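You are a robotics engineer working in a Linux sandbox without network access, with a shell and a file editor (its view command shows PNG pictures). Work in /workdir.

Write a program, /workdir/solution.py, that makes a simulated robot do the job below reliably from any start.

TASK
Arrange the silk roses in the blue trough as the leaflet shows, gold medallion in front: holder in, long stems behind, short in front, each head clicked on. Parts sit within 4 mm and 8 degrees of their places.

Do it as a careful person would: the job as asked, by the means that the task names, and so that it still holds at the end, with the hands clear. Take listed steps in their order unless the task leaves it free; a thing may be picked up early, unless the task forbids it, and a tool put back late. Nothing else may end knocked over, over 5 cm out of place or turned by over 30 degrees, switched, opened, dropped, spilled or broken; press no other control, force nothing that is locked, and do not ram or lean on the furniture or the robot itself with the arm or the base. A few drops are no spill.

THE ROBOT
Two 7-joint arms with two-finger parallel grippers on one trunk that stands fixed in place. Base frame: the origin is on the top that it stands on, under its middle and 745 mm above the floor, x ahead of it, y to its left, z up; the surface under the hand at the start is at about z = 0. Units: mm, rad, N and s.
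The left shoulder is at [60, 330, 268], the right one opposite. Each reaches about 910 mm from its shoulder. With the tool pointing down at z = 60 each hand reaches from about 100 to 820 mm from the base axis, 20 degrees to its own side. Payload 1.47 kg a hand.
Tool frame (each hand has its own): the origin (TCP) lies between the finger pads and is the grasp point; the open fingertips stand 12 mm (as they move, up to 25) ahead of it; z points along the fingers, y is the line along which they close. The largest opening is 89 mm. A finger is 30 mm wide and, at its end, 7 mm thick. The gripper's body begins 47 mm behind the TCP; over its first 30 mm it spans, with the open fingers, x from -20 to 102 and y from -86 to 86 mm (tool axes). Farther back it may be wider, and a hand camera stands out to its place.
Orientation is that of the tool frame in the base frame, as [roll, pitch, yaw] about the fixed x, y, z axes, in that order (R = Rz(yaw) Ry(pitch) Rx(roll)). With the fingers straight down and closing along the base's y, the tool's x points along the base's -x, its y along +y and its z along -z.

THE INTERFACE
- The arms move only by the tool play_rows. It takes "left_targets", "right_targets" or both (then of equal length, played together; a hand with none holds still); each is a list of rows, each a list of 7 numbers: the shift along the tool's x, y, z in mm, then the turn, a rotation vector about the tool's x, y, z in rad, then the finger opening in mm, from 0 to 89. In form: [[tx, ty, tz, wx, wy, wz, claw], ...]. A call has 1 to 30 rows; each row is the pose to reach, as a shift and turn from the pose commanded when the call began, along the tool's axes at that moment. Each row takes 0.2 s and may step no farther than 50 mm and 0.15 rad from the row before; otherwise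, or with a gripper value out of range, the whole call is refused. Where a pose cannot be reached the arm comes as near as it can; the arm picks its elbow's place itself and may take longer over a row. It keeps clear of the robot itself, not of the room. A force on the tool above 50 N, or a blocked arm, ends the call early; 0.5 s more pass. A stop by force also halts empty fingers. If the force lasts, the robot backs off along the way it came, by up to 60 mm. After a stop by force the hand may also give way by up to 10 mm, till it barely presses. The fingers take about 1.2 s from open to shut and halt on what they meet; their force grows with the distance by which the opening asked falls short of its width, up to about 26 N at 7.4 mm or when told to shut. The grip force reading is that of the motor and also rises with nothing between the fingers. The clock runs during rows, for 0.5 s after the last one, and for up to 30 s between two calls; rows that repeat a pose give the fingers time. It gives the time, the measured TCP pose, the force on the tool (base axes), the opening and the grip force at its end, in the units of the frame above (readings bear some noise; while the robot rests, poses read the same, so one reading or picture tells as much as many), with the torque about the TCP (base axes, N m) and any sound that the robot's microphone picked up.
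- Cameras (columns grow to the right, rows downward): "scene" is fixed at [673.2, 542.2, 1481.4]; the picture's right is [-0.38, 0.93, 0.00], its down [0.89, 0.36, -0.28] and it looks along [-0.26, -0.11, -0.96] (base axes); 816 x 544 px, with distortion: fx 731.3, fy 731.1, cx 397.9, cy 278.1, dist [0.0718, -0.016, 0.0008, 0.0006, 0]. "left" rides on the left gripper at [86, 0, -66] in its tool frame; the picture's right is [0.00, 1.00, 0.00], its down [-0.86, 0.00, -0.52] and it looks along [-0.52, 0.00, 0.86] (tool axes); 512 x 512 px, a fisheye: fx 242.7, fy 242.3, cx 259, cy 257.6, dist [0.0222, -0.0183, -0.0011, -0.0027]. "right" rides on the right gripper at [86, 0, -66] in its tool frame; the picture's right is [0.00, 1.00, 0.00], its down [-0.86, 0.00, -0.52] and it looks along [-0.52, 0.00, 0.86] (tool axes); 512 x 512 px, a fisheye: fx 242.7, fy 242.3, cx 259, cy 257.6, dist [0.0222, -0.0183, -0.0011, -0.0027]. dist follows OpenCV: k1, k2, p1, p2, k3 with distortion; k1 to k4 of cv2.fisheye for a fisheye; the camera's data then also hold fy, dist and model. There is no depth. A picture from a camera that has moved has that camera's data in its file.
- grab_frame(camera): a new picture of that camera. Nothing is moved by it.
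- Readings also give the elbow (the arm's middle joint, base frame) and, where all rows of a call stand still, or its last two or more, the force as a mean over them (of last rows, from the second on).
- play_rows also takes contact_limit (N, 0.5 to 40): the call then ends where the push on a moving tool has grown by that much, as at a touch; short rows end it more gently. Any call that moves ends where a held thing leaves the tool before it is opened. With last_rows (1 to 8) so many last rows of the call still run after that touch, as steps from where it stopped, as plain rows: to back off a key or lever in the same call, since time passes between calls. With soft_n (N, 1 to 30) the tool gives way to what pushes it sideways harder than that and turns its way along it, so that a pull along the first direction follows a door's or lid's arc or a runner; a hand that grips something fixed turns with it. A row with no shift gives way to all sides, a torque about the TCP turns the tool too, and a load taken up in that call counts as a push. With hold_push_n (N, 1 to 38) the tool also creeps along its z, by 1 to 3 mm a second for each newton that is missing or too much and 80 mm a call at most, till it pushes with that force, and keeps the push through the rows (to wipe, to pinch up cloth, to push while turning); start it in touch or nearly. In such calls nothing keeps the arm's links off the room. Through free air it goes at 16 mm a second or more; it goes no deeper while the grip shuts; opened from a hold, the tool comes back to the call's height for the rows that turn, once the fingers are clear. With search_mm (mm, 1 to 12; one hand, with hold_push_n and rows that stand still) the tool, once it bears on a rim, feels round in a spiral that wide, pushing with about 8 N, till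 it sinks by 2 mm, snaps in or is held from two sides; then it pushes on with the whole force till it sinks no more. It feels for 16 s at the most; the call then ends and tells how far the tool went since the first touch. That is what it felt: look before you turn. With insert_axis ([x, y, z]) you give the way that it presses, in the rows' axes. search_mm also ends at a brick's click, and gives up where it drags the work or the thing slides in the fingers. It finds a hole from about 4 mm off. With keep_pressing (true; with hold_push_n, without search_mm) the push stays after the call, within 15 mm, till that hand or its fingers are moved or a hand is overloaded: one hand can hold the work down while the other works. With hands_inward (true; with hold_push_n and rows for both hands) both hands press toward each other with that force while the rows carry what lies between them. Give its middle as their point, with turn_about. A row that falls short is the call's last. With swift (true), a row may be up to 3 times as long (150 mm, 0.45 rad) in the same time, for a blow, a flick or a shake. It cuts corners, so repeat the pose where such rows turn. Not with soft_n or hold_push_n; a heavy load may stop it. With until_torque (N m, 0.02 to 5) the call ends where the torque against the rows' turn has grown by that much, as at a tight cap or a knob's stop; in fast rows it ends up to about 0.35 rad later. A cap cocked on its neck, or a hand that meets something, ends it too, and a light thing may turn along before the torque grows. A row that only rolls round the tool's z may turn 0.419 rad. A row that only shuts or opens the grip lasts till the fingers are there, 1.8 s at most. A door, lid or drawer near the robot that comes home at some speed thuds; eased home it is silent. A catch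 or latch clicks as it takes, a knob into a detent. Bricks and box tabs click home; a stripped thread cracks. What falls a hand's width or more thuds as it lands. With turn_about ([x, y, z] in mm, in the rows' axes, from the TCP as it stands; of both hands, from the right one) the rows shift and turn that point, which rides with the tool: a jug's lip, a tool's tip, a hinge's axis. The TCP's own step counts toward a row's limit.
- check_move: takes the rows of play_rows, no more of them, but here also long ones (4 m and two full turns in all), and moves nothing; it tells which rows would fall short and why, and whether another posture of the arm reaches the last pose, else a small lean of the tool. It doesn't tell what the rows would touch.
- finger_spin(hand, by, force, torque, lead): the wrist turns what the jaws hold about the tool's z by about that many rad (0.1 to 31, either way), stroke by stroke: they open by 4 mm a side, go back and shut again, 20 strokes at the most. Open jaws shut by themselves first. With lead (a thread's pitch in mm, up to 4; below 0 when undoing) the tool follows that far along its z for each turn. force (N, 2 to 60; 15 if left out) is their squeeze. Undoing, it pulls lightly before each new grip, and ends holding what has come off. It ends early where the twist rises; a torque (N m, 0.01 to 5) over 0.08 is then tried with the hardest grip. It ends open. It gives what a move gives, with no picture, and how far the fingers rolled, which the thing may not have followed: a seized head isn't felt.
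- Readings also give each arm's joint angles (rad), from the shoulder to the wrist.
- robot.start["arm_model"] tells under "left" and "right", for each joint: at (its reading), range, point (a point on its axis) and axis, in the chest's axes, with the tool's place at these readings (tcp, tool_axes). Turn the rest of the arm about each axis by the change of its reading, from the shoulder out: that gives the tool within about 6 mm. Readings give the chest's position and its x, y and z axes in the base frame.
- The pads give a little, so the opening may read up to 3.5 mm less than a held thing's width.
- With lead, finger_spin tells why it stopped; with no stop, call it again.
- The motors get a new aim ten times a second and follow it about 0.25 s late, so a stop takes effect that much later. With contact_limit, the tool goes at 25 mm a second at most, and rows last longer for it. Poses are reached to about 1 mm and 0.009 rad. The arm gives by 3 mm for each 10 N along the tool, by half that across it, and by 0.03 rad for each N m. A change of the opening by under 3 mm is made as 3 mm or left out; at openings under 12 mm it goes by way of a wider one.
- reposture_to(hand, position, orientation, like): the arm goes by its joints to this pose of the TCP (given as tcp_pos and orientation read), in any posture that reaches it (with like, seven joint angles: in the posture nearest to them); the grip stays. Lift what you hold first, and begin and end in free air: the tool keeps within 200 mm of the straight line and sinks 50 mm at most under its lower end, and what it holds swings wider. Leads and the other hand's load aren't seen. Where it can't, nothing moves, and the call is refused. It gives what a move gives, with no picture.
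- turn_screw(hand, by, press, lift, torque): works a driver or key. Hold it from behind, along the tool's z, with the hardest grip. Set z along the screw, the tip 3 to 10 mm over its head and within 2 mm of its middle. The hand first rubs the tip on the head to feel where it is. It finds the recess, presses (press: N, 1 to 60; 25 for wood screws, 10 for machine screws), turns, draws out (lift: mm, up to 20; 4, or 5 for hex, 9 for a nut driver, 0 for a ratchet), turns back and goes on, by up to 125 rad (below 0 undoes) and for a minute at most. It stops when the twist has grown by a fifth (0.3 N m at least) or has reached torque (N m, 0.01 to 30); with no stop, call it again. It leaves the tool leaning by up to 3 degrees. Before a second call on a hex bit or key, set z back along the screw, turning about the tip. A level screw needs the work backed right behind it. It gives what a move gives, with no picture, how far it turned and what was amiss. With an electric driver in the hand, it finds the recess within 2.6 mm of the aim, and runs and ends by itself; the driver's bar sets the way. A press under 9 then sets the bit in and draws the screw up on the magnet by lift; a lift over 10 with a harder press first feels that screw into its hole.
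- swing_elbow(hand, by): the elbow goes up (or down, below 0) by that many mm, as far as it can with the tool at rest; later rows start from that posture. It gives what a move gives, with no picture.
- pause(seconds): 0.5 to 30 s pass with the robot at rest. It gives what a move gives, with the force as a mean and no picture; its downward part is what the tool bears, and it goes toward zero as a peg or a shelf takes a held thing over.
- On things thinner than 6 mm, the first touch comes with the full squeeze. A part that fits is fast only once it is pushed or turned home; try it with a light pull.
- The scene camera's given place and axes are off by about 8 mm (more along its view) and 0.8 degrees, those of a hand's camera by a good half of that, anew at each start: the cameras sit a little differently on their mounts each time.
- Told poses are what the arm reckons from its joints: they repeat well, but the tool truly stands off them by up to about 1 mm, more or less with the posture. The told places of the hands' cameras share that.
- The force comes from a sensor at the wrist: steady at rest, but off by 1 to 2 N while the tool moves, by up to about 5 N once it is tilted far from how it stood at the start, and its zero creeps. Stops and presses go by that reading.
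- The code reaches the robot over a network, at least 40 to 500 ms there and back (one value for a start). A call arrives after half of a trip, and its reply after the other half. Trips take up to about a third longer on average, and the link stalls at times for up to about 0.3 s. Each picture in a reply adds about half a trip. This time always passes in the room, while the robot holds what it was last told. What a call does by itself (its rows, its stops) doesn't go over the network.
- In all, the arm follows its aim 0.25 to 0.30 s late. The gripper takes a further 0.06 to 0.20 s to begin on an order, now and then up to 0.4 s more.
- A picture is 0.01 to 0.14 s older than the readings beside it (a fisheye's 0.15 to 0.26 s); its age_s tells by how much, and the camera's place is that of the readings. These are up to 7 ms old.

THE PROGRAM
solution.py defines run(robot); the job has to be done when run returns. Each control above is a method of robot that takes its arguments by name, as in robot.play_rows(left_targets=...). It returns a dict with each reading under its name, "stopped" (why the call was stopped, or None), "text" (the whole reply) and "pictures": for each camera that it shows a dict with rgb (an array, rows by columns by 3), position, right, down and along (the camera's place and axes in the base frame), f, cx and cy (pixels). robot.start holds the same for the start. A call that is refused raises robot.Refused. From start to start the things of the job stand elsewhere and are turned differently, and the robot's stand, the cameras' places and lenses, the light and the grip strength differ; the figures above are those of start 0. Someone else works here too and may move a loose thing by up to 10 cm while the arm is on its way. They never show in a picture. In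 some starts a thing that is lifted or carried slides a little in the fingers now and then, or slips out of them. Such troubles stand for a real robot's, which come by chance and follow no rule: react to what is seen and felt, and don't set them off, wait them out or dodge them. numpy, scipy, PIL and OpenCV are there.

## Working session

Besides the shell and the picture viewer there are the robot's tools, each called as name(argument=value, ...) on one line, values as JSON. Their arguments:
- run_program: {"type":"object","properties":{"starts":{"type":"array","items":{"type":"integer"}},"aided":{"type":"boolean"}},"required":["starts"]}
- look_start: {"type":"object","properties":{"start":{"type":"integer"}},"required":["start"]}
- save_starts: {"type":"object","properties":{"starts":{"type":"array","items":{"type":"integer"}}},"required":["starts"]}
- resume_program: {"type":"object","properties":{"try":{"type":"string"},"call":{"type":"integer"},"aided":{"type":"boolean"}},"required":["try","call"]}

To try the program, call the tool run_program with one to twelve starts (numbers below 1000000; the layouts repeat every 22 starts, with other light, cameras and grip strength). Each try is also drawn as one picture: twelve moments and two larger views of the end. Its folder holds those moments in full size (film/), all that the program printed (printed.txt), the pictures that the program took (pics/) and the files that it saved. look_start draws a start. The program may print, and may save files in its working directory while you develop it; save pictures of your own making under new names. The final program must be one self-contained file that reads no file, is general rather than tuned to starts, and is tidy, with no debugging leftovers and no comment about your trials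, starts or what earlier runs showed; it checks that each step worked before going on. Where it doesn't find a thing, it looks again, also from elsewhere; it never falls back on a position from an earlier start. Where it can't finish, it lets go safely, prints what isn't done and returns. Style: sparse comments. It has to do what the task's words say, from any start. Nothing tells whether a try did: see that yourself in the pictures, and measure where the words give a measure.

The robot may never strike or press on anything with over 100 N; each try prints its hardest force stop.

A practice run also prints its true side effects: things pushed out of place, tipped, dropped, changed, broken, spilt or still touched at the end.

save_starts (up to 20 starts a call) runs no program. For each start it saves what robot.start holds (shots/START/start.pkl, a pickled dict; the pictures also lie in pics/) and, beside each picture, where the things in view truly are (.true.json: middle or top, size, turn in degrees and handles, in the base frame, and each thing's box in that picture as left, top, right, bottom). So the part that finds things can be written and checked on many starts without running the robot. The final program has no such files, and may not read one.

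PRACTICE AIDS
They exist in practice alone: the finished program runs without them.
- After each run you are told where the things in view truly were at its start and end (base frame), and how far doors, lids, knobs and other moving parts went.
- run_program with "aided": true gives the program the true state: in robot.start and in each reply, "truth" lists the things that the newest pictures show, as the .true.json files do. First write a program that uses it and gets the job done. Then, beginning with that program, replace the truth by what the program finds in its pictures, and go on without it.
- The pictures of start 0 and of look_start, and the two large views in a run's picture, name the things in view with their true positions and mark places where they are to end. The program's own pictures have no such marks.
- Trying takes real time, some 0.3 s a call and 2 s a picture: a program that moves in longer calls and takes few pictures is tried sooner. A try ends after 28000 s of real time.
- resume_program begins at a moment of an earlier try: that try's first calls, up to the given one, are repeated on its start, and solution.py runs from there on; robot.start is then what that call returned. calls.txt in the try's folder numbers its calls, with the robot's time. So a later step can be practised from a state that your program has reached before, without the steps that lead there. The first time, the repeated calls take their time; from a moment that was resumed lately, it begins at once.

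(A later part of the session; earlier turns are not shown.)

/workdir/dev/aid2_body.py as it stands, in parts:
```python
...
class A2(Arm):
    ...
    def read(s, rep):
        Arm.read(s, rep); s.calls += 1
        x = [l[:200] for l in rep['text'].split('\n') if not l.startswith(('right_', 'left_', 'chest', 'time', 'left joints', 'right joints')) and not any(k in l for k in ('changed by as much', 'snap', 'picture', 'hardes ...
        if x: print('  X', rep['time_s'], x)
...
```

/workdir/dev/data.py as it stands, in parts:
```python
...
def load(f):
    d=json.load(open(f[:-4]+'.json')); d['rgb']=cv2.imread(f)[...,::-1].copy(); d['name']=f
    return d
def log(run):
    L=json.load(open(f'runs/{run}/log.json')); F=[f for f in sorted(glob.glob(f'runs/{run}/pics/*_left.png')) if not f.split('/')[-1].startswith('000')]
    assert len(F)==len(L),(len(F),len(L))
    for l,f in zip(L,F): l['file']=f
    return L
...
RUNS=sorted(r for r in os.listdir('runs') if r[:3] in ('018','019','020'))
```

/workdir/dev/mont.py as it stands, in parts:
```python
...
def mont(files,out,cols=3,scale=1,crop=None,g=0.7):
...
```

View /workdir/v/a.png

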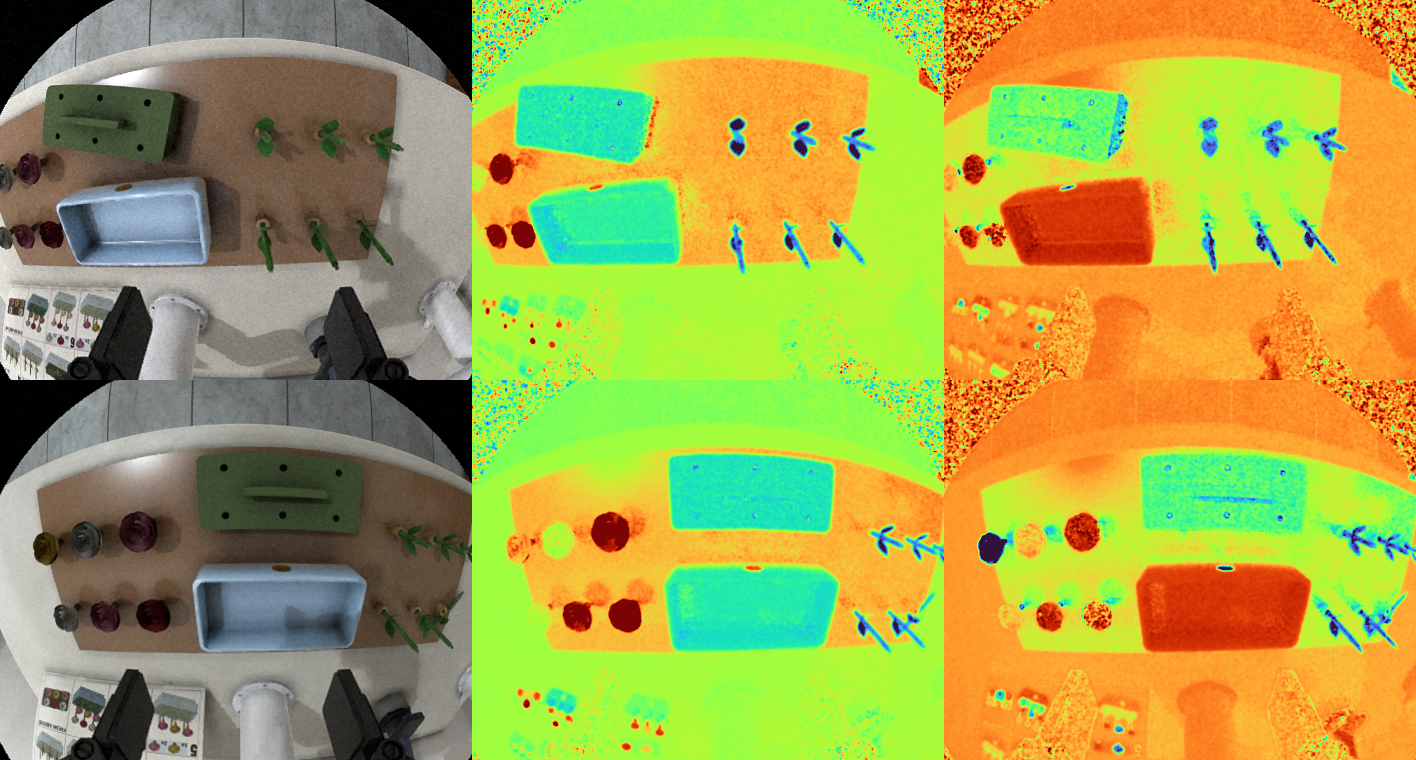

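```bash
cd /workdir && ls && ls dev && cat dev/motion.py
```

```text
dev
pics
runs
shots
solution.py
start0
v
aid.py
aid2_body.py
c3.npy
cam.py
data.py
e1.py
e2.py
e3.py
e4.py
e5.py
e6.py
e7.py
kin.py
lay.py
mont.py
motion.py
t1.py
t10.py
t11.py
t2.py
t3.py
t4.py
t5.py
t6.py
t7.py
t8.py
t9.py
xlib.py
import math

import cv2
import numpy as np
from scipy.optimize import least_squares
from scipy.spatial.transform import Rotation as Rot

PI = math.pi
UP = np.array([0.0, 0.0, 1.0])


def wrap(a, period=2 * PI):
    return (a + period / 2) % period - period / 2


def way(a):
    return np.array([math.cos(a), math.sin(a), 0.0])


def at(p, z):
    return np.array([p[0], p[1], z], float)


def span(a, b):
    return math.hypot(a[0] - b[0], a[1] - b[1])


def down(yaw):
    """Tool axes with the fingers straight down and the camera's side toward yaw."""
    return np.column_stack([way(yaw), way(yaw - PI / 2), -UP])


class Trouble(Exception):
    pass


class Chain:
    """Kinematics of one arm, used to keep its elbow out of the room behind the robot."""

    def __init__(self, start, side):
        model, chest = start["arm_model"][side], np.array(start["chest position"])
        self.zero, self.limits = np.array(model["at"]), np.array(model["range"])
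        self.points, self.tcp = np.array(model["point"]) + chest, np.array(model["tcp"]) + chest
        self.axes = np.array([a / np.linalg.norm(a) for a in np.array(model["axis"])])
        self.tool = np.array(model["tool_axes"]).T
        self.shoulder = self.points[0]

    def forward(self, q):
        R, t, points, axes = np.eye(3), np.zeros(3), [], []
        turns = Rot.from_rotvec(self.axes * (q - self.zero)[:, None]).as_matrix()
        for p, a, turn in zip(self.points, self.axes, turns):
            points.append(R @ p + t)
            axes.append(R @ a)
            t, R = t + R @ (p - turn @ p), R @ turn
        return R @ self.tcp + t, R @ self.tool, np.array(points), np.array(axes)

    def solve(self, p, R, q):
        """Joint angles near q for a pose, with the fifth joint kept; None if there are none."""
        for _ in range(40):
            here, turned, points, axes = self.forward(q)
            error = np.r_[p - here, 300 * Rot.from_matrix(R @ turned.T).as_rotvec()]
            if np.linalg.norm(error) < 0.5:
                q = np.r_[q[:6], wrap(q[6])]
                room = np.minimum(q - self.limits[:, 0], self.limits[:, 1] - q)
                return q if room.min() > 0.05 and room[6] > 0.15 and q[3] > 0.6 else None
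            J = np.vstack([np.cross(axes, here - points).T, 300 * axes.T])
            J[:, 4] = 0
            step = J.T @ np.linalg.solve(J @ J.T + 25 * np.eye(6), error)
            q = q + step / max(1.0, np.abs(step).max() / 0.3)
        return None

    def postures(self, p, R):
        """Postures for a pose. With the wrist turned over, the elbow stays forward near the shoulder."""
        bearing = math.atan2(*(p - self.shoulder)[1::-1])
        roll = math.atan2(R[1, 0], R[0, 0]) - bearing
        found = []
        for q5, q6, q7 in ((2.95, -1.2, roll - PI), (0.0, 1.2, roll)):
            for lean in (-0.35, 0.35):
                q = self.solve(p, R, np.array([-bearing, lean, 0.0, 2.1, q5, q6, q7]))
                if q is not None and abs(q[2]) < 1.9 and self.forward(q)[2][2:4, 0].min() > -115:
                    found.append(q)
        return found

    def lowest(self, q0, q1):
        return min(self.forward(q0 + t * (q1 - q0))[0][2] for t in np.linspace(0, 1, 11))


class Arm:
    def __init__(self, robot, side):
        self.robot, self.side = robot, side
        self.chain = Chain(robot.start, side)
        self.claw = 89.0
        self.read(robot.start)

    def read(self, reply):
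        get = lambda key: np.array(reply[f"{self.side}_{key}"], float)
        self.p, self.q, self.force = get("tcp_pos"), get("joint angles"), get("ft_force")
        self.R = Rot.from_euler("xyz", get("orientation")).as_matrix()
        self.yaw = math.atan2(self.R[1, 0], self.R[0, 0])
        self.gap, self.text, self.stopped = float(get("finger_gap")), reply["text"], reply["stopped"]
        self.reply = reply

    def play(self, rows, **options):
        rows = [[float(v) for v in row] + [float(self.claw)] for row in rows]
        self.read(self.robot.play_rows(**{f"{self.side}_targets": rows}, **options))

    def shift(self, d, turn=(0, 0, 0), step=30, settle=0, **options):
        """Straight move by d (base axes). True if nothing stopped it."""
        d, turn = self.R.T @ np.asarray(d, float), np.asarray(turn, float)
        n = min(30 - settle, math.ceil(max(np.linalg.norm(d) / step, np.linalg.norm(turn) / 0.14, 1)))
        self.play([np.r_[d, turn] * min(k / n, 1) for k in range(1, n + settle + 1)], **options)
        return not self.stopped and "out of reach" not in self.text

    def move(self, p, R=None, **options):
        R = down(self.yaw) if R is None else R
        return self.shift(p - self.p, Rot.from_matrix(self.R.T @ R).as_rotvec(), **options)

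    def grip(self, claw):
        self.claw = claw
        self.play([np.zeros(6)] * 2)

    def swing(self, q, floor, splits=3):
        """Go by the joints to posture q, in shorter hops where one would dip or is refused."""
        p, R = self.chain.forward(q)[:2]
        if not splits or self.chain.lowest(self.q, q) > floor - 12:
            try:
                self.read(self.robot.reposture_to(
                    hand=self.side, position=p.tolist(), like=q.tolist(),
                    orientation=Rot.from_matrix(R).as_euler("xyz").tolist()))
                return not self.stopped and np.linalg.norm(self.p - p) < 15
            except self.robot.Refused:
                if not splits:
                    return False
        half = (self.q + q) / 2
        p, R = self.chain.forward(half)[:2]
        raised = self.chain.solve(at(p, max(p[2], floor)), R, half)
        return self.swing(half if raised is None else raised, floor, splits - 1) and self.swing(q, floor, splits - 1)

    def travel(self, p, R):
        """Go through free air to a pose, in a posture that keeps the elbow clear."""
        floor = min(self.p[2], p[2])
        cost = lambda q: np.abs(q - self.q)[:4].max() + 10 * (q[5] > 0 > self.q[5]) - 10 * (q[5] < 0 < self.q[5])
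        for q in sorted(self.chain.postures(p, R), key=cost):
            if (q[5] * self.q[5] > 0 or self.turn_wrist()) and self.swing(q, floor):
                return True
            if self.stopped:
                break
        return False

    def turn_wrist(self):
        options = self.chain.postures(self.chain.shoulder + [350, 0, 60], down(PI / 2))
        for sign in (np.sign(self.q[5]), -np.sign(self.q[5])):
            q = min((q for q in options if q[5] * sign > 0), key=lambda q: np.abs(q - self.q)[:4].max())
            if not self.swing(q, min(self.p[2], 280)):
                return False
        return True
```

```bash
cd /workdir && cat dev/aid2_body.py && cat dev/data.py dev/cam.py dev/mont.py
```

```text
import json
LOG = []; hp = PI / 2
def near(T, name, p, d=1e9):
    c = [t for t in T if name in t['name'] and np.linalg.norm(np.array(t['centre'][:len(p)]) - p) < d]
    return min(c, key=lambda t: np.linalg.norm(np.array(t['centre'][:len(p)]) - p)) if c else None
def xy(t): return np.array(t['centre'][:2] + [0.])
class A2(Arm):
    calls = 0
    def read(s, rep):
        Arm.read(s, rep); s.calls += 1
        x = [l[:200] for l in rep['text'].split('\n') if not l.startswith(('right_', 'left_', 'chest', 'time', 'left joints', 'right joints')) and not any(k in l for k in ('changed by as much', 'snap', 'picture', 'hardest press', 'stops so far'))]
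        if x: print('  X', rep['time_s'], x)
    def look(s, tag):
        s.T = s.robot.grab_frame(camera=s.side)['truth']
        LOG.append(dict(tag=tag, truth=s.T, p=list(s.p), R=s.R.tolist(), yaw=s.yaw, gap=s.gap, t=s.reply['time_s'], q=list(s.q)))
        json.dump(LOG, open('log.json', 'w'))
        return s.T
    def go(s, p, a):
        if not s.travel(p, down(a)):
            print('travel failed', p, a)
            if s.stopped: raise Trouble
            s.move(p, down(a))
def inhand(L, t):
    return L.R.T @ (np.array(t['centre']) - L.p), t['tilt'], wrap(math.radians(t['yaw']) - L.yaw) * 57.3
def track(L, t, tag):
    n = near(L.look(tag), t['name'], np.array(t['centre'][:2]))
    if n is None: print('UNSEEN', tag, t['name']); return t
    if np.linalg.norm(xy(n) - xy(t)) > 3: print('MOVED', tag, L.reply['time_s'], t['name'], t['centre'], t['yaw'], '->', n['centre'], n['yaw'], n['tilt'])
    return n
def held(L, name, ref, tag):
    T = L.look(tag); t = near(T, name, L.p + L.R @ ref[0][0])
    if t is None: print('GONE', tag, L.gap); raise Trouble
    h = inhand(L, t); r = ref[-1]
    if np.linalg.norm(h[0] - r[0]) > 2.2 or abs(h[1] - r[1]) > 2 or abs(h[2] - r[2]) > 3:
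        print('SLID', tag, L.reply['time_s'], name, 'gap', L.gap, (h[0] - r[0]).round(1), 'tilt', r[1], h[1], 'yaw', round(h[2] - r[2]), t['centre']); ref.append(h)
    if L.gap < 3: raise Trouble
    return h
ARM = []
def run(robot):
    try: job(robot)
    except Trouble:
        L = ARM[0]; print('LOST'); L.claw = 89; L.move(at(L.p, 270))
        for y in (20, 240, 500): L.go(at([380, y], 270), PI); T = L.look('after')
def job(robot):
    L = A2(robot, 'left'); R = A2(robot, 'right'); ARM.append(L)
    if R.p[1] > -250:
        R.move(at(R.p, max(R.p[2], 330))); R.move(at([480, -380], 380), down(hp), step=40)
    L.move(at(L.p, max(L.p[2], 330)))
    L.move(at([400, 520], 330), down(hp), step=40)
    A = []
    for y in (560, 380, 200, 20):
        L.move(at([370, y], 270), down(0), step=40); A += [t for t in L.look('survey') if t not in A]
    H = near(A, 'holder', [0, 0]); T = near(A, 'trough', [0, 0])
    L.turn_wrist()
    for a, z, o in ((PI + .6, 140, 0), (hp + .8, 190, 50), (.3, 150, 70)):
        L.go(at(xy(H) - o * way(a), z + 40), a); L.move(at(L.p, z)); H = track(L, H, 'calib'); L.move(at(L.p, z + 40))
    L.go(at(xy(T) - 50 * way(hp), 190), hp); T = track(L, T, 'trough')
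    for _ in range(3):
        a = hp + wrap(math.radians(H['yaw']) - hp, PI)
        L.go(at(xy(H), 180), a); L.claw = 40; L.move(at(xy(H), 125), down(a)); n = track(L, H, 'holder_pre')
        if np.linalg.norm(xy(n) - xy(H)) < 3: break
        H = n
    L.move(at(xy(H), 81), step=8, contact_limit=5); L.grip(0)
    H = track(L, H, 'holder_grip'); ref = [inhand(L, H)]
    L.move(at(xy(H), 200), step=15); h = held(L, 'holder', ref, 'holder_up'); T = near(L.T, 'trough', [0, 0]) or T
    b = hp + wrap(math.radians(T['yaw']) - hp, PI)
    L.go(at(xy(T), 200), b); h = held(L, 'holder', ref, 'holder_over'); T = near(L.T, 'trough', [0, 0]) or T
    b = hp + wrap(math.radians(T['yaw']) - hp, PI)
    o = down(b) @ h[0]; o[2] = 0
    L.move(at(xy(T) - o, 166), down(b)); held(L, 'holder', ref, 'holder_near'); L.shift(-70 * UP, step=5, contact_limit=6); print('holder z', L.p[2]); held(L, 'holder', ref, 'holder_in')
    L.grip(40); L.move(at(L.p, 200)); L.look('holder_done')
    L.go(at(xy(T) + 100 * way(0), 170), .4); L.look('medallion'); L.move(at(L.p, 240))
    def hole(T_, i, back):
        t = near(T_, 'trough', [0, 0]); h = near(T_, 'holder', [0, 0])
        y = math.radians(t['yaw']); y += wrap(math.radians(h['yaw']) - y, PI); y2 = hp + wrap(y - hp, PI)
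        return xy(h) + 66 * i * way(y2) + (28 if back else -28) * way(y + hp), y2
    HT = L.T
    for kind, back, ln in (('long', 1, 128), ('short', 0, 93)):
        for i, S in zip((1, 0, -1), sorted([t for t in A if kind in t['name']], key=lambda t: -t['centre'][1])):
            hi = 280; gz = ln + (1 if back else 9)
            for _ in range(3):
                opts = [hp + wrap(math.radians(S['yaw']) - .785 - hp, PI) + k for k in (0, PI)]
                a = min(opts, key=lambda a: not any(q[5] < 0 for q in L.chain.postures(at(xy(S), 230), down(a))))
                L.go(at(xy(S), 230), a); S = track(L, S, 'stem_view')
                L.claw = 30; L.move(at(xy(S), ln + 42), down(a)); n = track(L, S, 'stem_pre')
                if np.linalg.norm(xy(n) - xy(S)) < 3: break
                S = n; L.move(at(L.p, 230))
            L.move(at(xy(S), gz), down(a), step=8, contact_limit=4); L.grip(0)
            S = track(L, S, 'stem_grip'); ref = [inhand(L, S)]
            L.shift(35 * UP, step=8); L.move(at(xy(S), ln + 145), step=20); h = held(L, kind, ref, 'stem_up')
            B, y = hole(HT, i, back); b = y - .785
            L.go(at(B, hi), b); h = held(L, kind, ref, 'stem_over'); HT = L.T
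            B2, y = hole(HT, i, back); b = y - .785
            if np.linalg.norm(B2 - B) > 3: print('MOVED trough', B, B2); L.go(at(B2, hi), b)
            B = B2
            o = down(b) @ h[0]; o[2] = 0
            if np.linalg.norm(o) < 2: o *= 0
            L.move(at(B - o, gz + 81), down(b), step=15); h = held(L, kind, ref, 'stem_near')
            for k in range(13):
                e = way(k * 1.05 + .5 * (k > 6)) * (0 if k == 0 else 1.3 if k < 7 else 2.6)
                if k: L.move(at(B - o + e, z + 2.5), down(b))
                L.move(at(B - o + e, gz + 25), down(b), step=5, contact_limit=3); z = L.p[2]
                if z < gz + 50: break
                if k < 3: L.look('stem_miss')
                L.shift(2.5 * UP)
            if k: print(kind, 'pecks', k, round(z - gz))
            L.look('stem_in')
            L.grip(30); L.move(at(L.p, 240)); HT = L.look('stem_done')
    used = []
    for col, i, back in (('pink', -1, 0), ('yellow', 0, 0), ('pink', 1, 0), ('white', -1, 1), ('red', 0, 1), ('white', 1, 1)):
        K = min([t for t in A if col in t['name'] and t not in used], key=lambda t: t['centre'][1]); used.append(K)
        for _ in range(3):
            L.go(at(xy(K) - 40 * way(hp), 250), hp); K = track(L, K, 'head_view')
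            L.claw = 70; L.move(at(xy(K) - 50 * way(hp), 130), down(hp)); K = track(L, K, 'head_top')
            L.move(at(xy(K), 100), down(hp)); n = track(L, K, 'head_pre')
            if np.linalg.norm(xy(n) - xy(K)) < 3: break
            K = n; L.move(at(L.p, 250))
        L.move(at(xy(K), 57), down(hp), step=8, contact_limit=4); L.grip(0)
        K = track(L, K, 'head_grip'); ref = [inhand(L, K)]
        L.shift(20 * UP, step=5); L.move(at(xy(K), 250), step=20); h = held(L, col, ref, 'head_up')
        B, b = hole(HT, i, back); top = 172 if back else 137
        L.go(at(B, 260), b); h = held(L, col, ref, 'head_over'); HT = L.T
        B2, b = hole(HT, i, back)
        if np.linalg.norm(B2 - B) > 3: print('MOVED trough', B, B2); L.go(at(B2, 260), b)
        B = B2
        L.move(at(B, top + 65), down(b), step=20); h = held(L, col, ref, 'head_mid')
        S = near(L.T, 'stem', list(B[:2]) + [top - 55]); B = B2 + (xy(S) - B2) * 2
        o = down(b) @ h[0]; o[2] = 0
        if np.linalg.norm(o) < 2: o *= 0
        for k in range(13):
            e = way(k * 1.05 + .5 * (k > 6)) * (0 if k == 0 else 1.8 if k < 7 else 3.6)
            L.move(at(B - o + e, top + 36 + h[0][2] - 10), down(b), step=10); L.shift(-27 * UP, step=3, contact_limit=3); z = L.p[2] - top - h[0][2] + 15
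            if z < 33: break
            if k < 2: L.look('head_miss')
            L.shift(3 * UP)
        if k: print(col, 'pecks', k, round(z, 1))
        r = at(B - [60, 330, 0], 0); r /= np.linalg.norm(r); p0 = L.p.copy()
        L.shift(-9 * (UP + .3 * r), step=2, contact_limit=17); d = L.p - p0
        if 'snap' not in L.text: print(col, 'z', round(z, 1), 'snap' in L.text, 'rad %.1f tan %.1f dz %.1f' % (d @ r, np.cross(r, d)[2], d[2]), 'r', round(span(B, [60, 330])), int(L.q[5] < 0))
        L.move(at(B2, L.p[2] + .5)); L.look('head_on'); L.grip(64); L.move(at(L.p, 265)); HT = L.look('head_done')
    for y in (330, 200): L.go(at([370, y], 280), PI); L.look('end')
import json,glob,numpy as np,cv2
def load(f):
    d=json.load(open(f[:-4]+'.json')); d['rgb']=cv2.imread(f)[...,::-1].copy(); d['name']=f
    return d
def log(run):
    L=json.load(open(f'runs/{run}/log.json')); F=[f for f in sorted(glob.glob(f'runs/{run}/pics/*_left.png')) if not f.split('/')[-1].startswith('000')]
    assert len(F)==len(L),(len(F),len(L))
    for l,f in zip(L,F): l['file']=f
    return L
def near(T, name, p, d=1e9):
    c = [t for t in T if name in t['name'] and np.linalg.norm(np.array(t['centre'][:len(p)]) - p) < d]
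    return min(c, key=lambda t: np.linalg.norm(np.array(t['centre'][:len(p)]) - p)) if c else None
import os
RUNS=sorted(r for r in os.listdir('runs') if r[:3] in ('018','019','020'))
import json,glob,pickle,math
import numpy as np, cv2
from scipy.spatial.transform import Rotation as Rot
from scipy.optimize import least_squares
np.set_printoptions(precision=2,suppress=True,linewidth=170)
def load(f):
    d=json.load(open(f[:-4]+'.json')); d['rgb']=cv2.imread(f)[...,::-1].copy(); d['name']=f
    return d
class Cam:
    def __init__(s,d,c=np.zeros(6)):
        s.d=d
        R=np.array([d['right'],d['down'],d['along']],float).T
        u,_,vt=np.linalg.svd(R); R=u@vt
        s.p=np.array(d['position'],float)+R@c[:3]; s.R=R@Rot.from_rotvec(c[3:6]).as_matrix()
        s.f=np.array([d['f'],d['fy']]); s.c=np.array([d['cx'],d['cy']]); s.k=np.array(d['dist'],float)
    def proj(s,P):
        X=(np.asarray(P,float)-s.p)@s.R
        r=np.hypot(X[...,0],X[...,1])+1e-9; t=np.arctan2(r,X[...,2]); t2=t*t; k=s.k
        td=t*(1+t2*(k[0]+t2*(k[1]+t2*(k[2]+t2*k[3]))))
        return X[...,:2]*(td/r)[...,None]*s.f+s.c
    def ray(s,uv):
        x=(np.asarray(uv,float)-s.c)/s.f; td=np.hypot(x[...,0],x[...,1])+1e-9; t=td.copy(); k=s.k
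        for _ in range(8):
            t2=t*t; t=td/(1+t2*(k[0]+t2*(k[1]+t2*(k[2]+t2*k[3]))))
        return np.concatenate([x*(np.sin(t)/td)[...,None],np.cos(t)[...,None]],-1)@s.R.T
    def hit(s,uv,z):
        r=s.ray(uv); return s.p+r*((z-s.p[2])/r[...,2])[...,None]
    def plane(s,o,u,v,ur,vr,res):
        a=np.arange(ur[0],ur[1]+1e-6,res); b=np.arange(vr[0],vr[1]+1e-6,res)
        P=np.asarray(o,float)+a[None,:,None]*np.asarray(u,float)+b[:,None,None]*np.asarray(v,float)
        m=s.proj(P).astype(np.float32)
        return cv2.remap(s.d['rgb'],m[...,0],m[...,1],cv2.INTER_CUBIC)
import sys,cv2,numpy as np,glob
def br(a,g=0.7):
    a=a.astype(np.float32)/255
    m=np.percentile(a.max(2),99)
    return np.clip((a/max(m,.2))**g*255,0,255).astype('uint8')
def mont(files,out,cols=3,scale=1,crop=None,g=0.7):
    ims=[]
    for f in files:
        a=cv2.imread(f) if isinstance(f,str) else f
        if crop: a=a[crop[1]:crop[3],crop[0]:crop[2]]
        a=br(a,g) if g else a
        a=cv2.resize(a,None,fx=scale,fy=scale,interpolation=cv2.INTER_CUBIC if scale>=1 else cv2.INTER_AREA)
        if isinstance(f,str): cv2.putText(a,f.split('/')[-1][:-4],(4,16),0,0.55,(0,255,255),1)
        ims.append(a)
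    h=max(a.shape[0] for a in ims); w=max(a.shape[1] for a in ims)
    ims=[np.pad(a,((0,h-a.shape[0]),(0,w-a.shape[1]),(0,0))) for a in ims]
    while len(ims)%cols: ims.append(np.zeros_like(ims[0]))
    cv2.imwrite(out,np.vstack([np.hstack(ims[i:i+cols]) for i in range(0,len(ims),cols)]))
```

```bash
cd /workdir && cat dev/t1.py dev/t11.py dev/lay.py && python -c "
import sys; sys.path.insert(0,'dev')
from data import *
print(RUNS)
L=log(RUNS[1])
for i,l in enumerate(L[:40]): print(i,l['tag'],np.round(l['p'],0),round(l['yaw'],2),l['gap'],l['t'],l['file'].split('/')[-1])
print(json.dumps(L[1]['truth'][:3]))
print(open(L[1]['file'][:-4]+'.json').read())
import pickle
s=pickle.load(open('shots/0/start.pkl','rb')); print(s.keys()); print({k:(v.shape if hasattr(v,'shape') else v) for k,v in s['pictures']['left'].items()})
"
```

```text
import sys; sys.path.insert(0,'dev')
from cam import *
for i in range(0,8):
    d=pickle.load(open(f'shots/{i}/start.pkl','rb'))
    for sd in ['left']:
        R=Rot.from_euler('xyz',d[sd+'_orientation']).as_matrix(); p=d['pictures'][sd]
        print(i,sd,R.T@(p['position']-d[sd+'_tcp_pos']),np.round(R.T@p['along'],3).tolist(),p['f'],p['fy'],p['cx'],p['cy'],p['dist'].tolist(),p['rgb'].shape, d['pictures']['scene']['rgb'].shape, d['pictures']['scene']['model'])
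P='runs/003_start3/pics/'
yaw=math.radians(89); u=np.array([math.cos(yaw),math.sin(yaw),0]); v=np.array([-u[1],u[0],0])
H=np.array([np.array([452,270,53])+a*65*u+b*25*v for a in(-1,0,1) for b in(-1,1)])
obs=[]
for n in ['002','007','010','013','016','019','026','032','035']:
    d=load(P+n+'_left.png'); c=Cam(d)
    g=cv2.GaussianBlur(d['rgb'][...,1].astype(np.float32),(0,0),0.8)
    bg=cv2.medianBlur(d['rgb'][...,1],21).astype(np.float32)
    m=((g<0.55*bg)).astype('uint8')
    nl,lab,st,ce=cv2.connectedComponentsWithStats(m)
    for j,h in enumerate(H):
        q=c.proj(h); k=np.argmin(np.linalg.norm(ce[1:]-q,axis=1))+1
        if np.linalg.norm(ce[k]-q)<14 and 6<st[k,4]<200 and max(st[k,2:4])<18:
            obs.append((d,j,ce[k])); print(n,j,ce[k],ce[k]-q,st[k,4])
def res(x):
    return np.concatenate([Cam(d,x[:6]).proj(x[6:].reshape(6,3)[j])-uv for d,j,uv in obs]+[[x[8::3].mean()-53],x[:3]*.01])
s=least_squares(res,np.r_[np.zeros(6),H.ravel()],loss='soft_l1',f_scale=.5)
print(s.x[:3],s.x[3:6]*1000); print(s.x[6:].reshape(6,3)); print(s.fun)
np.save('dev/c3.npy',s.x[:6])
import sys; sys.path.insert(0,'dev')
from data import *
from mont import *
out=[]
for r,i in (('019_start7',2),('020_start14',1)):
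    L=log(r); im=load(L[i]['file'])['rgb'].astype('f4'); w=np.median(im[470:495,215:300].reshape(-1,3),0); n=im/w
    g=cv2.GaussianBlur(n,(0,0),.7)+.02
    rr=np.log(g[...,0]/g[...,1]); bb=np.log(g[...,2]/g[...,1])
    cm=lambda a,lo,hi: cv2.applyColorMap((np.clip((a-lo)/(hi-lo),0,1)*255).astype('u1'),cv2.COLORMAP_TURBO)
    out+=[np.clip(n[...,::-1]*170,0,255).astype('u1'),cm(rr,-.6,.6),cm(bb,-.9,.3)]
mont(out,'v/a.png',3,1,crop=(20,20,492,400),g=0)
import json,glob,numpy as np
def things(i):
    T=[]
    for f in glob.glob(f'shots/{i}/pics/*.true.json'):
        for t in json.load(open(f))['things']:
            t.pop('box',0)
            if t not in T: T.append(t)
    return T
['018_start10', '019_start11', '019_start2', '019_start5', '019_start6', '019_start7', '019_start8', '020_start12', '020_start13', '020_start14', '020_start15', '020_start16', '020_start17', '020_start18', '020_start9']
0 survey [370. 559. 270.] 0.0 88.7 12.0 008_left.png
1 survey [370. 380. 270.] -0.0 88.7 14.5 010_left.png
2 survey [370. 201. 270.] -0.0 88.7 17.6 013_left.png
3 survey [370.  20. 271.] 0.0 88.7 20.0 015_left.png
4 calib [417. 238. 140.] -2.54 88.7 35.2 023_left.png
5 calib [454. 204. 191.] 2.37 88.7 40.8 028_left.png
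6 calib [351. 217. 150.] 0.3 88.7 47.0 033_left.png
7 trough [263. 149. 189.] 1.57 88.7 55.0 039_left.png
8 holder_pre [417. 237. 125.] 1.59 40.0 60.7 043_left.png
9 holder_grip [418. 239.  81.] 1.59 10.0 65.6 046_left.png
10 holder_up [419. 239. 200.] 1.59 10.0 68.6 049_left.png
11 holder_over [263. 199. 200.] 2.08 10.0 73.7 054_left.png
12 holder_near [262. 200. 166.] 2.08 10.0 75.5 056_left.png
13 holder_in [262. 200. 108.] 2.08 10.0 79.6 059_left.png
14 holder_done [262. 201. 200.] 2.08 40.5 83.4 062_left.png
15 medallion [363. 199. 170.] 0.4 40.5 87.1 065_left.png
16 stem_view [251.  55. 230.] 2.19 40.5 92.9 069_left.png
17 stem_pre [252.  55. 170.] 2.19 30.4 94.8 071_left.png
18 stem_grip [252.  56. 133.] 2.19 8.0 99.6 075_left.png
19 stem_up [252.  56. 274.] 2.19 8.0 104.0 078_left.png
20 stem_over [256. 271. 280.] 1.11 8.0 110.5 086_left.png
21 stem_near [255. 270. 214.] 1.11 8.0 112.8 088_left.png
22 stem_done [255. 270. 241.] 1.1 29.9 119.6 093_left.png
23 stem_view [253. -20. 230.] 2.19 29.9 123.2 096_left.png
24 stem_pre [254. -19. 170.] 2.19 29.9 125.0 098_left.png
25 stem_grip [253. -20. 134.] 2.19 8.0 129.7 101_left.png
26 stem_up [253. -20. 273.] 2.19 8.0 134.2 105_left.png
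27 stem_over [288. 213. 280.] 1.11 8.0 138.9 110_left.png
28 stem_near [287. 212. 214.] 1.11 8.0 141.2 112_left.png
29 stem_done [287. 212. 241.] 1.11 29.9 148.0 117_left.png
30 stem_view [254. -95. 230.] 2.19 29.9 151.4 119_left.png
31 stem_pre [254. -95. 170.] 2.19 29.9 153.4 122_left.png
32 stem_grip [254. -95. 132.] 2.19 8.0 158.1 125_left.png
33 stem_up [254. -94. 273.] 2.19 8.0 162.5 129_left.png
34 stem_over [320. 155. 280.] 1.11 8.0 167.7 133_left.png
35 stem_near [320. 154. 214.] 1.1 8.0 170.0 135_left.png
36 stem_done [321. 155. 240.] 1.1 29.9 177.0 140_left.png
37 stem_view [382.  58. 230.] 2.19 29.9 180.8 142_left.png
38 stem_pre [382.  58. 135.] 2.19 29.9 182.9 145_left.png
39 stem_grip [382.  58. 104.] 2.19 8.0 187.8 148_left.png
[{"name": "blue flower trough", "centre": [263.0, 199.0, 47.0], "size": [210.0, 105.0, 76.0], "yaw": -61.0, "tilt": 0, "foot_top_z": [9.0, 85.0]}, {"name": "green stem holder", "centre": [418.0, 238.0, 43.0], "size": [194.0, 89.0, 68.0], "yaw": 91.0, "tilt": 0, "foot_top_z": [9.0, 77.0]}, {"name": "long rose stem", "centre": [254.0, -95.0, 73.0], "size": [45.0, 20.0, 128.0], "yaw": -179.0, "tilt": 0, "foot_top_z": [9.0, 137.0]}]
{"position": [455.9, 379.8, 334.6], "right": [-0.0011, -1.0, -0.0027], "down": [-0.8563, -0.0005, 0.5164], "along": [-0.5164, 0.0029, -0.8563], "f": 242.7, "cx": 259.0, "cy": 257.6, "fy": 242.3, "dist": [0.0222, -0.0183, -0.0011, -0.0027], "model": "fisheye", "age_s": 0.217}
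dict_keys(['stopped', 'text', 'time_s', 'left_tcp_pos', 'left_orientation', 'left_ft_force', 'left_moment', 'left_finger_gap', 'left_gripper_force', 'left_joint angles', 'left_elbow', 'right_tcp_pos', 'right_orientation', 'right_ft_force', 'right_moment', 'right_finger_gap', 'right_gripper_force', 'right_joint angles', 'right_elbow', 'chest position', 'chest axes', 'pictures', 'arm_model'])
{'position': (3,), 'right': (3,), 'down': (3,), 'along': (3,), 'f': 242.7, 'cx': 259.0, 'cy': 257.6, 'fy': 242.3, 'dist': (4,), 'model': 'fisheye', 'age_s': 0.245, 'rgb': (512, 512, 3)}
```

```bash
cd /workdir && python -c "
import sys; sys.path.insert(0,'dev')
from data import *
from mont import *
L=log(RUNS[1])
mont([l['file'] for l in L[:12]],'v/a.png',cols=4,scale=0.9)
"
```

```text
(no output)
```

View /workdir/v/a.png

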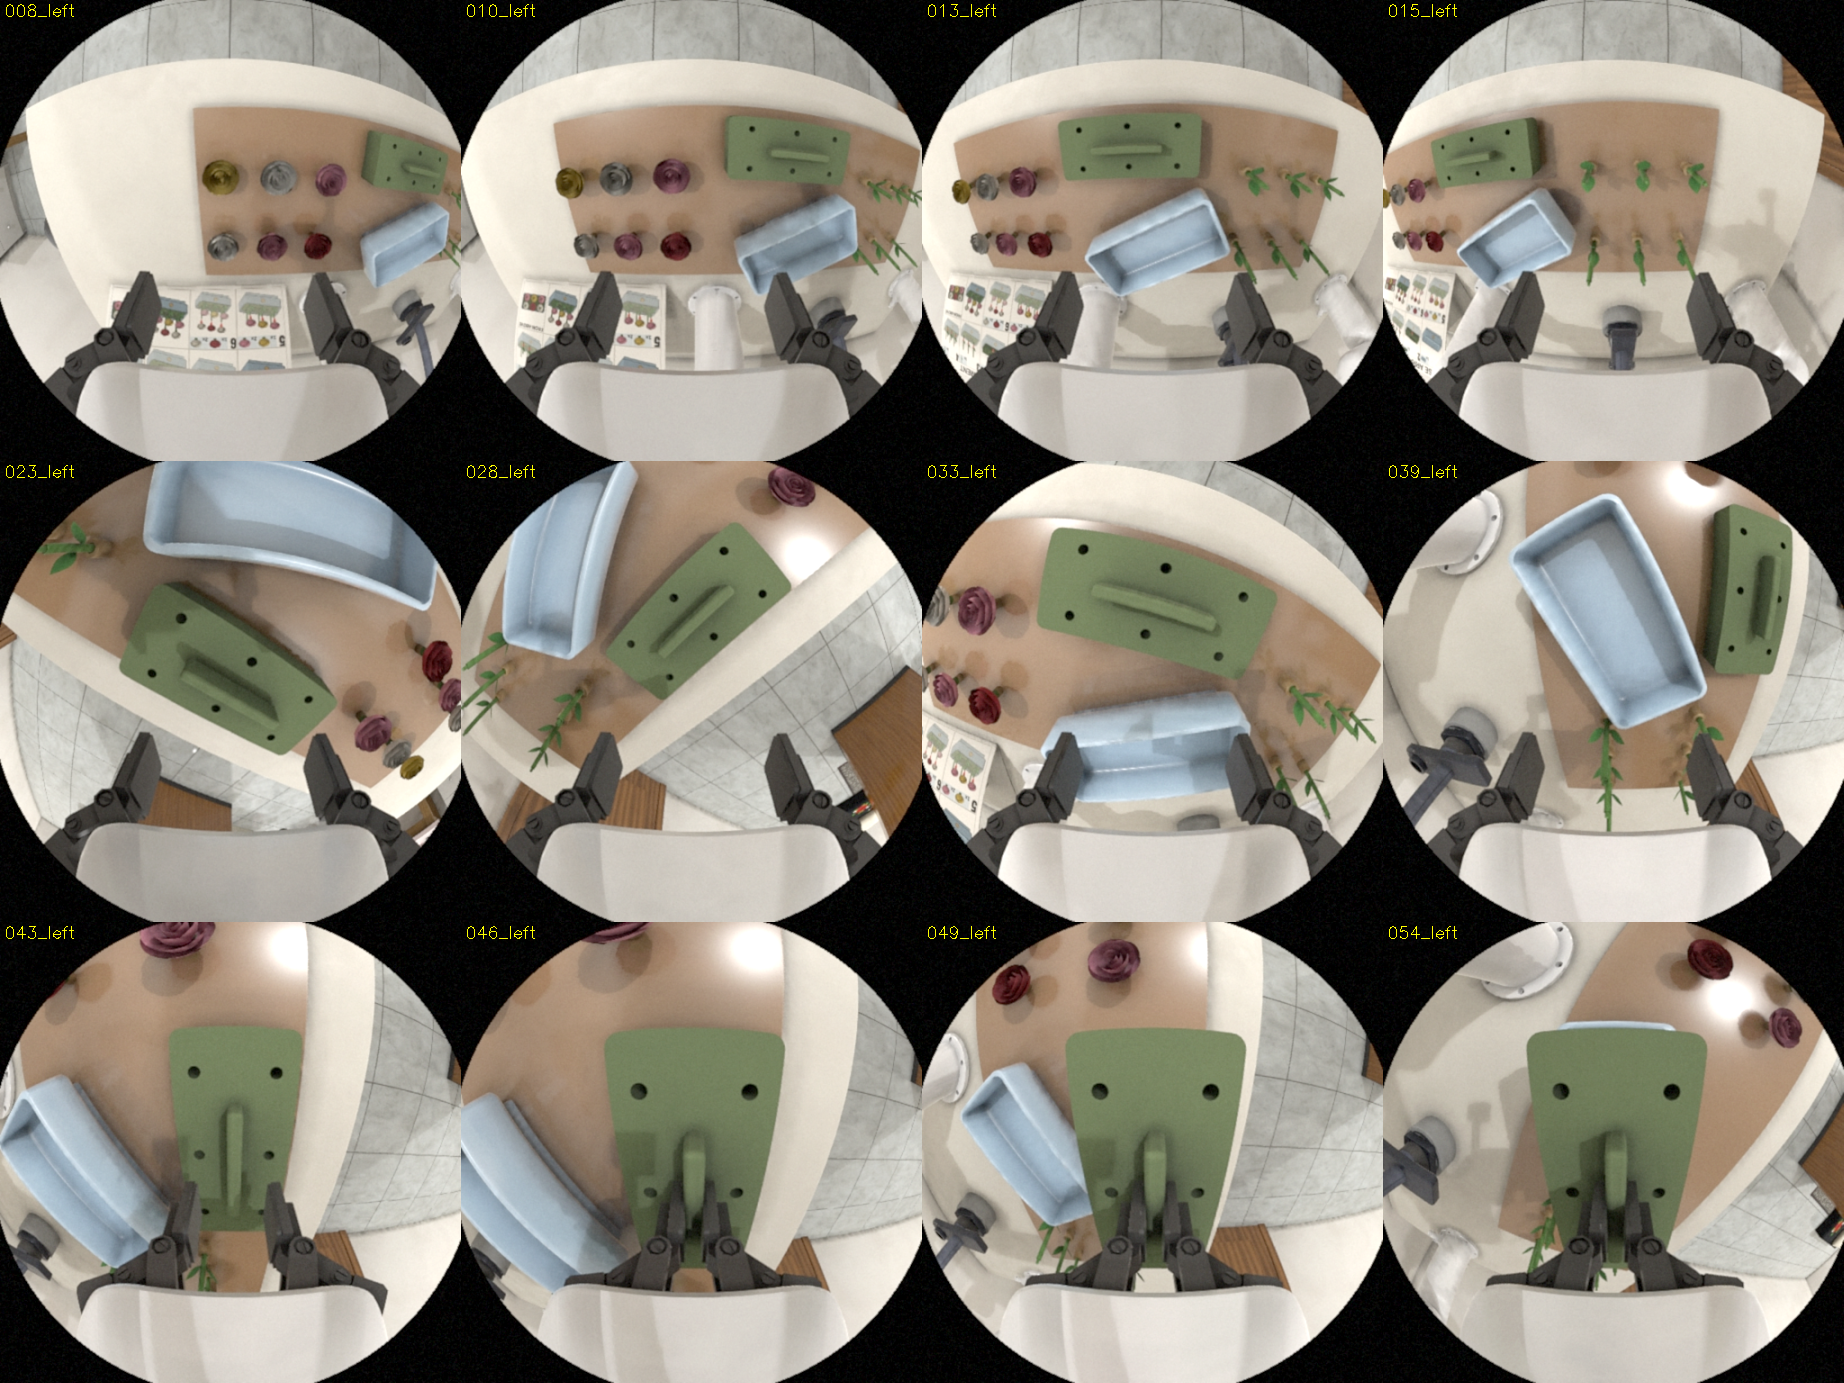

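```bash
cd /workdir && python -c "
import sys; sys.path.insert(0,'dev')
from data import *
from mont import *
L=log('020_start13')
print([(i,l['tag']) for i,l in enumerate(L) if l['tag'].startswith('stem')][:60])
ix=[i for i,l in enumerate(L) if l['tag'].startswith('stem')]
sel=ix[:8]+ix[-8:]
print([(L[i]['tag'],np.round(L[i]['p'])) for i in sel])
mont([L[i]['file'] for i in sel],'v/a.png',cols=8,scale=1.9,crop=(195,150,325,430))
"
```

```text
[(16, 'stem_view'), (17, 'stem_pre'), (18, 'stem_grip'), (19, 'stem_up'), (20, 'stem_over'), (21, 'stem_near'), (22, 'stem_miss'), (23, 'stem_miss'), (24, 'stem_miss'), (25, 'stem_in'), (26, 'stem_done'), (27, 'stem_view'), (28, 'stem_pre'), (29, 'stem_grip'), (30, 'stem_up'), (31, 'stem_over'), (32, 'stem_near'), (33, 'stem_in'), (34, 'stem_done'), (35, 'stem_view'), (36, 'stem_pre'), (37, 'stem_grip'), (38, 'stem_up'), (39, 'stem_over'), (40, 'stem_near'), (41, 'stem_in'), (42, 'stem_done'), (43, 'stem_view'), (44, 'stem_pre'), (45, 'stem_grip'), (46, 'stem_up'), (47, 'stem_over'), (48, 'stem_near'), (49, 'stem_in'), (50, 'stem_done'), (51, 'stem_view'), (52, 'stem_pre'), (53, 'stem_grip'), (54, 'stem_up'), (55, 'stem_over'), (56, 'stem_near'), (57, 'stem_in'), (58, 'stem_done'), (59, 'stem_view'), (60, 'stem_pre'), (61, 'stem_grip'), (62, 'stem_up'), (63, 'stem_over'), (64, 'stem_near'), (65, 'stem_in'), (66, 'stem_done')]
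[('stem_view', array([268.,  71., 230.])), ('stem_pre', array([268.,  71., 169.])), ('stem_grip', array([268.,  70., 130.])), ('stem_up', array([268.,  71., 273.])), ('stem_over', array([281., 317., 280.])), ('stem_near', array([282., 316., 209.])), ('stem_miss', array([282., 316., 197.])), ('stem_miss', array([283., 317., 198.])), ('stem_view', array([390., -86., 230.])), ('stem_pre', array([389., -86., 134.])), ('stem_grip', array([389., -86., 102.])), ('stem_up', array([388., -86., 237.])), ('stem_over', array([328., 180., 279.])), ('stem_near', array([329., 180., 184.])), ('stem_in', array([328., 180., 137.])), ('stem_done', array([328., 180., 240.]))]
```

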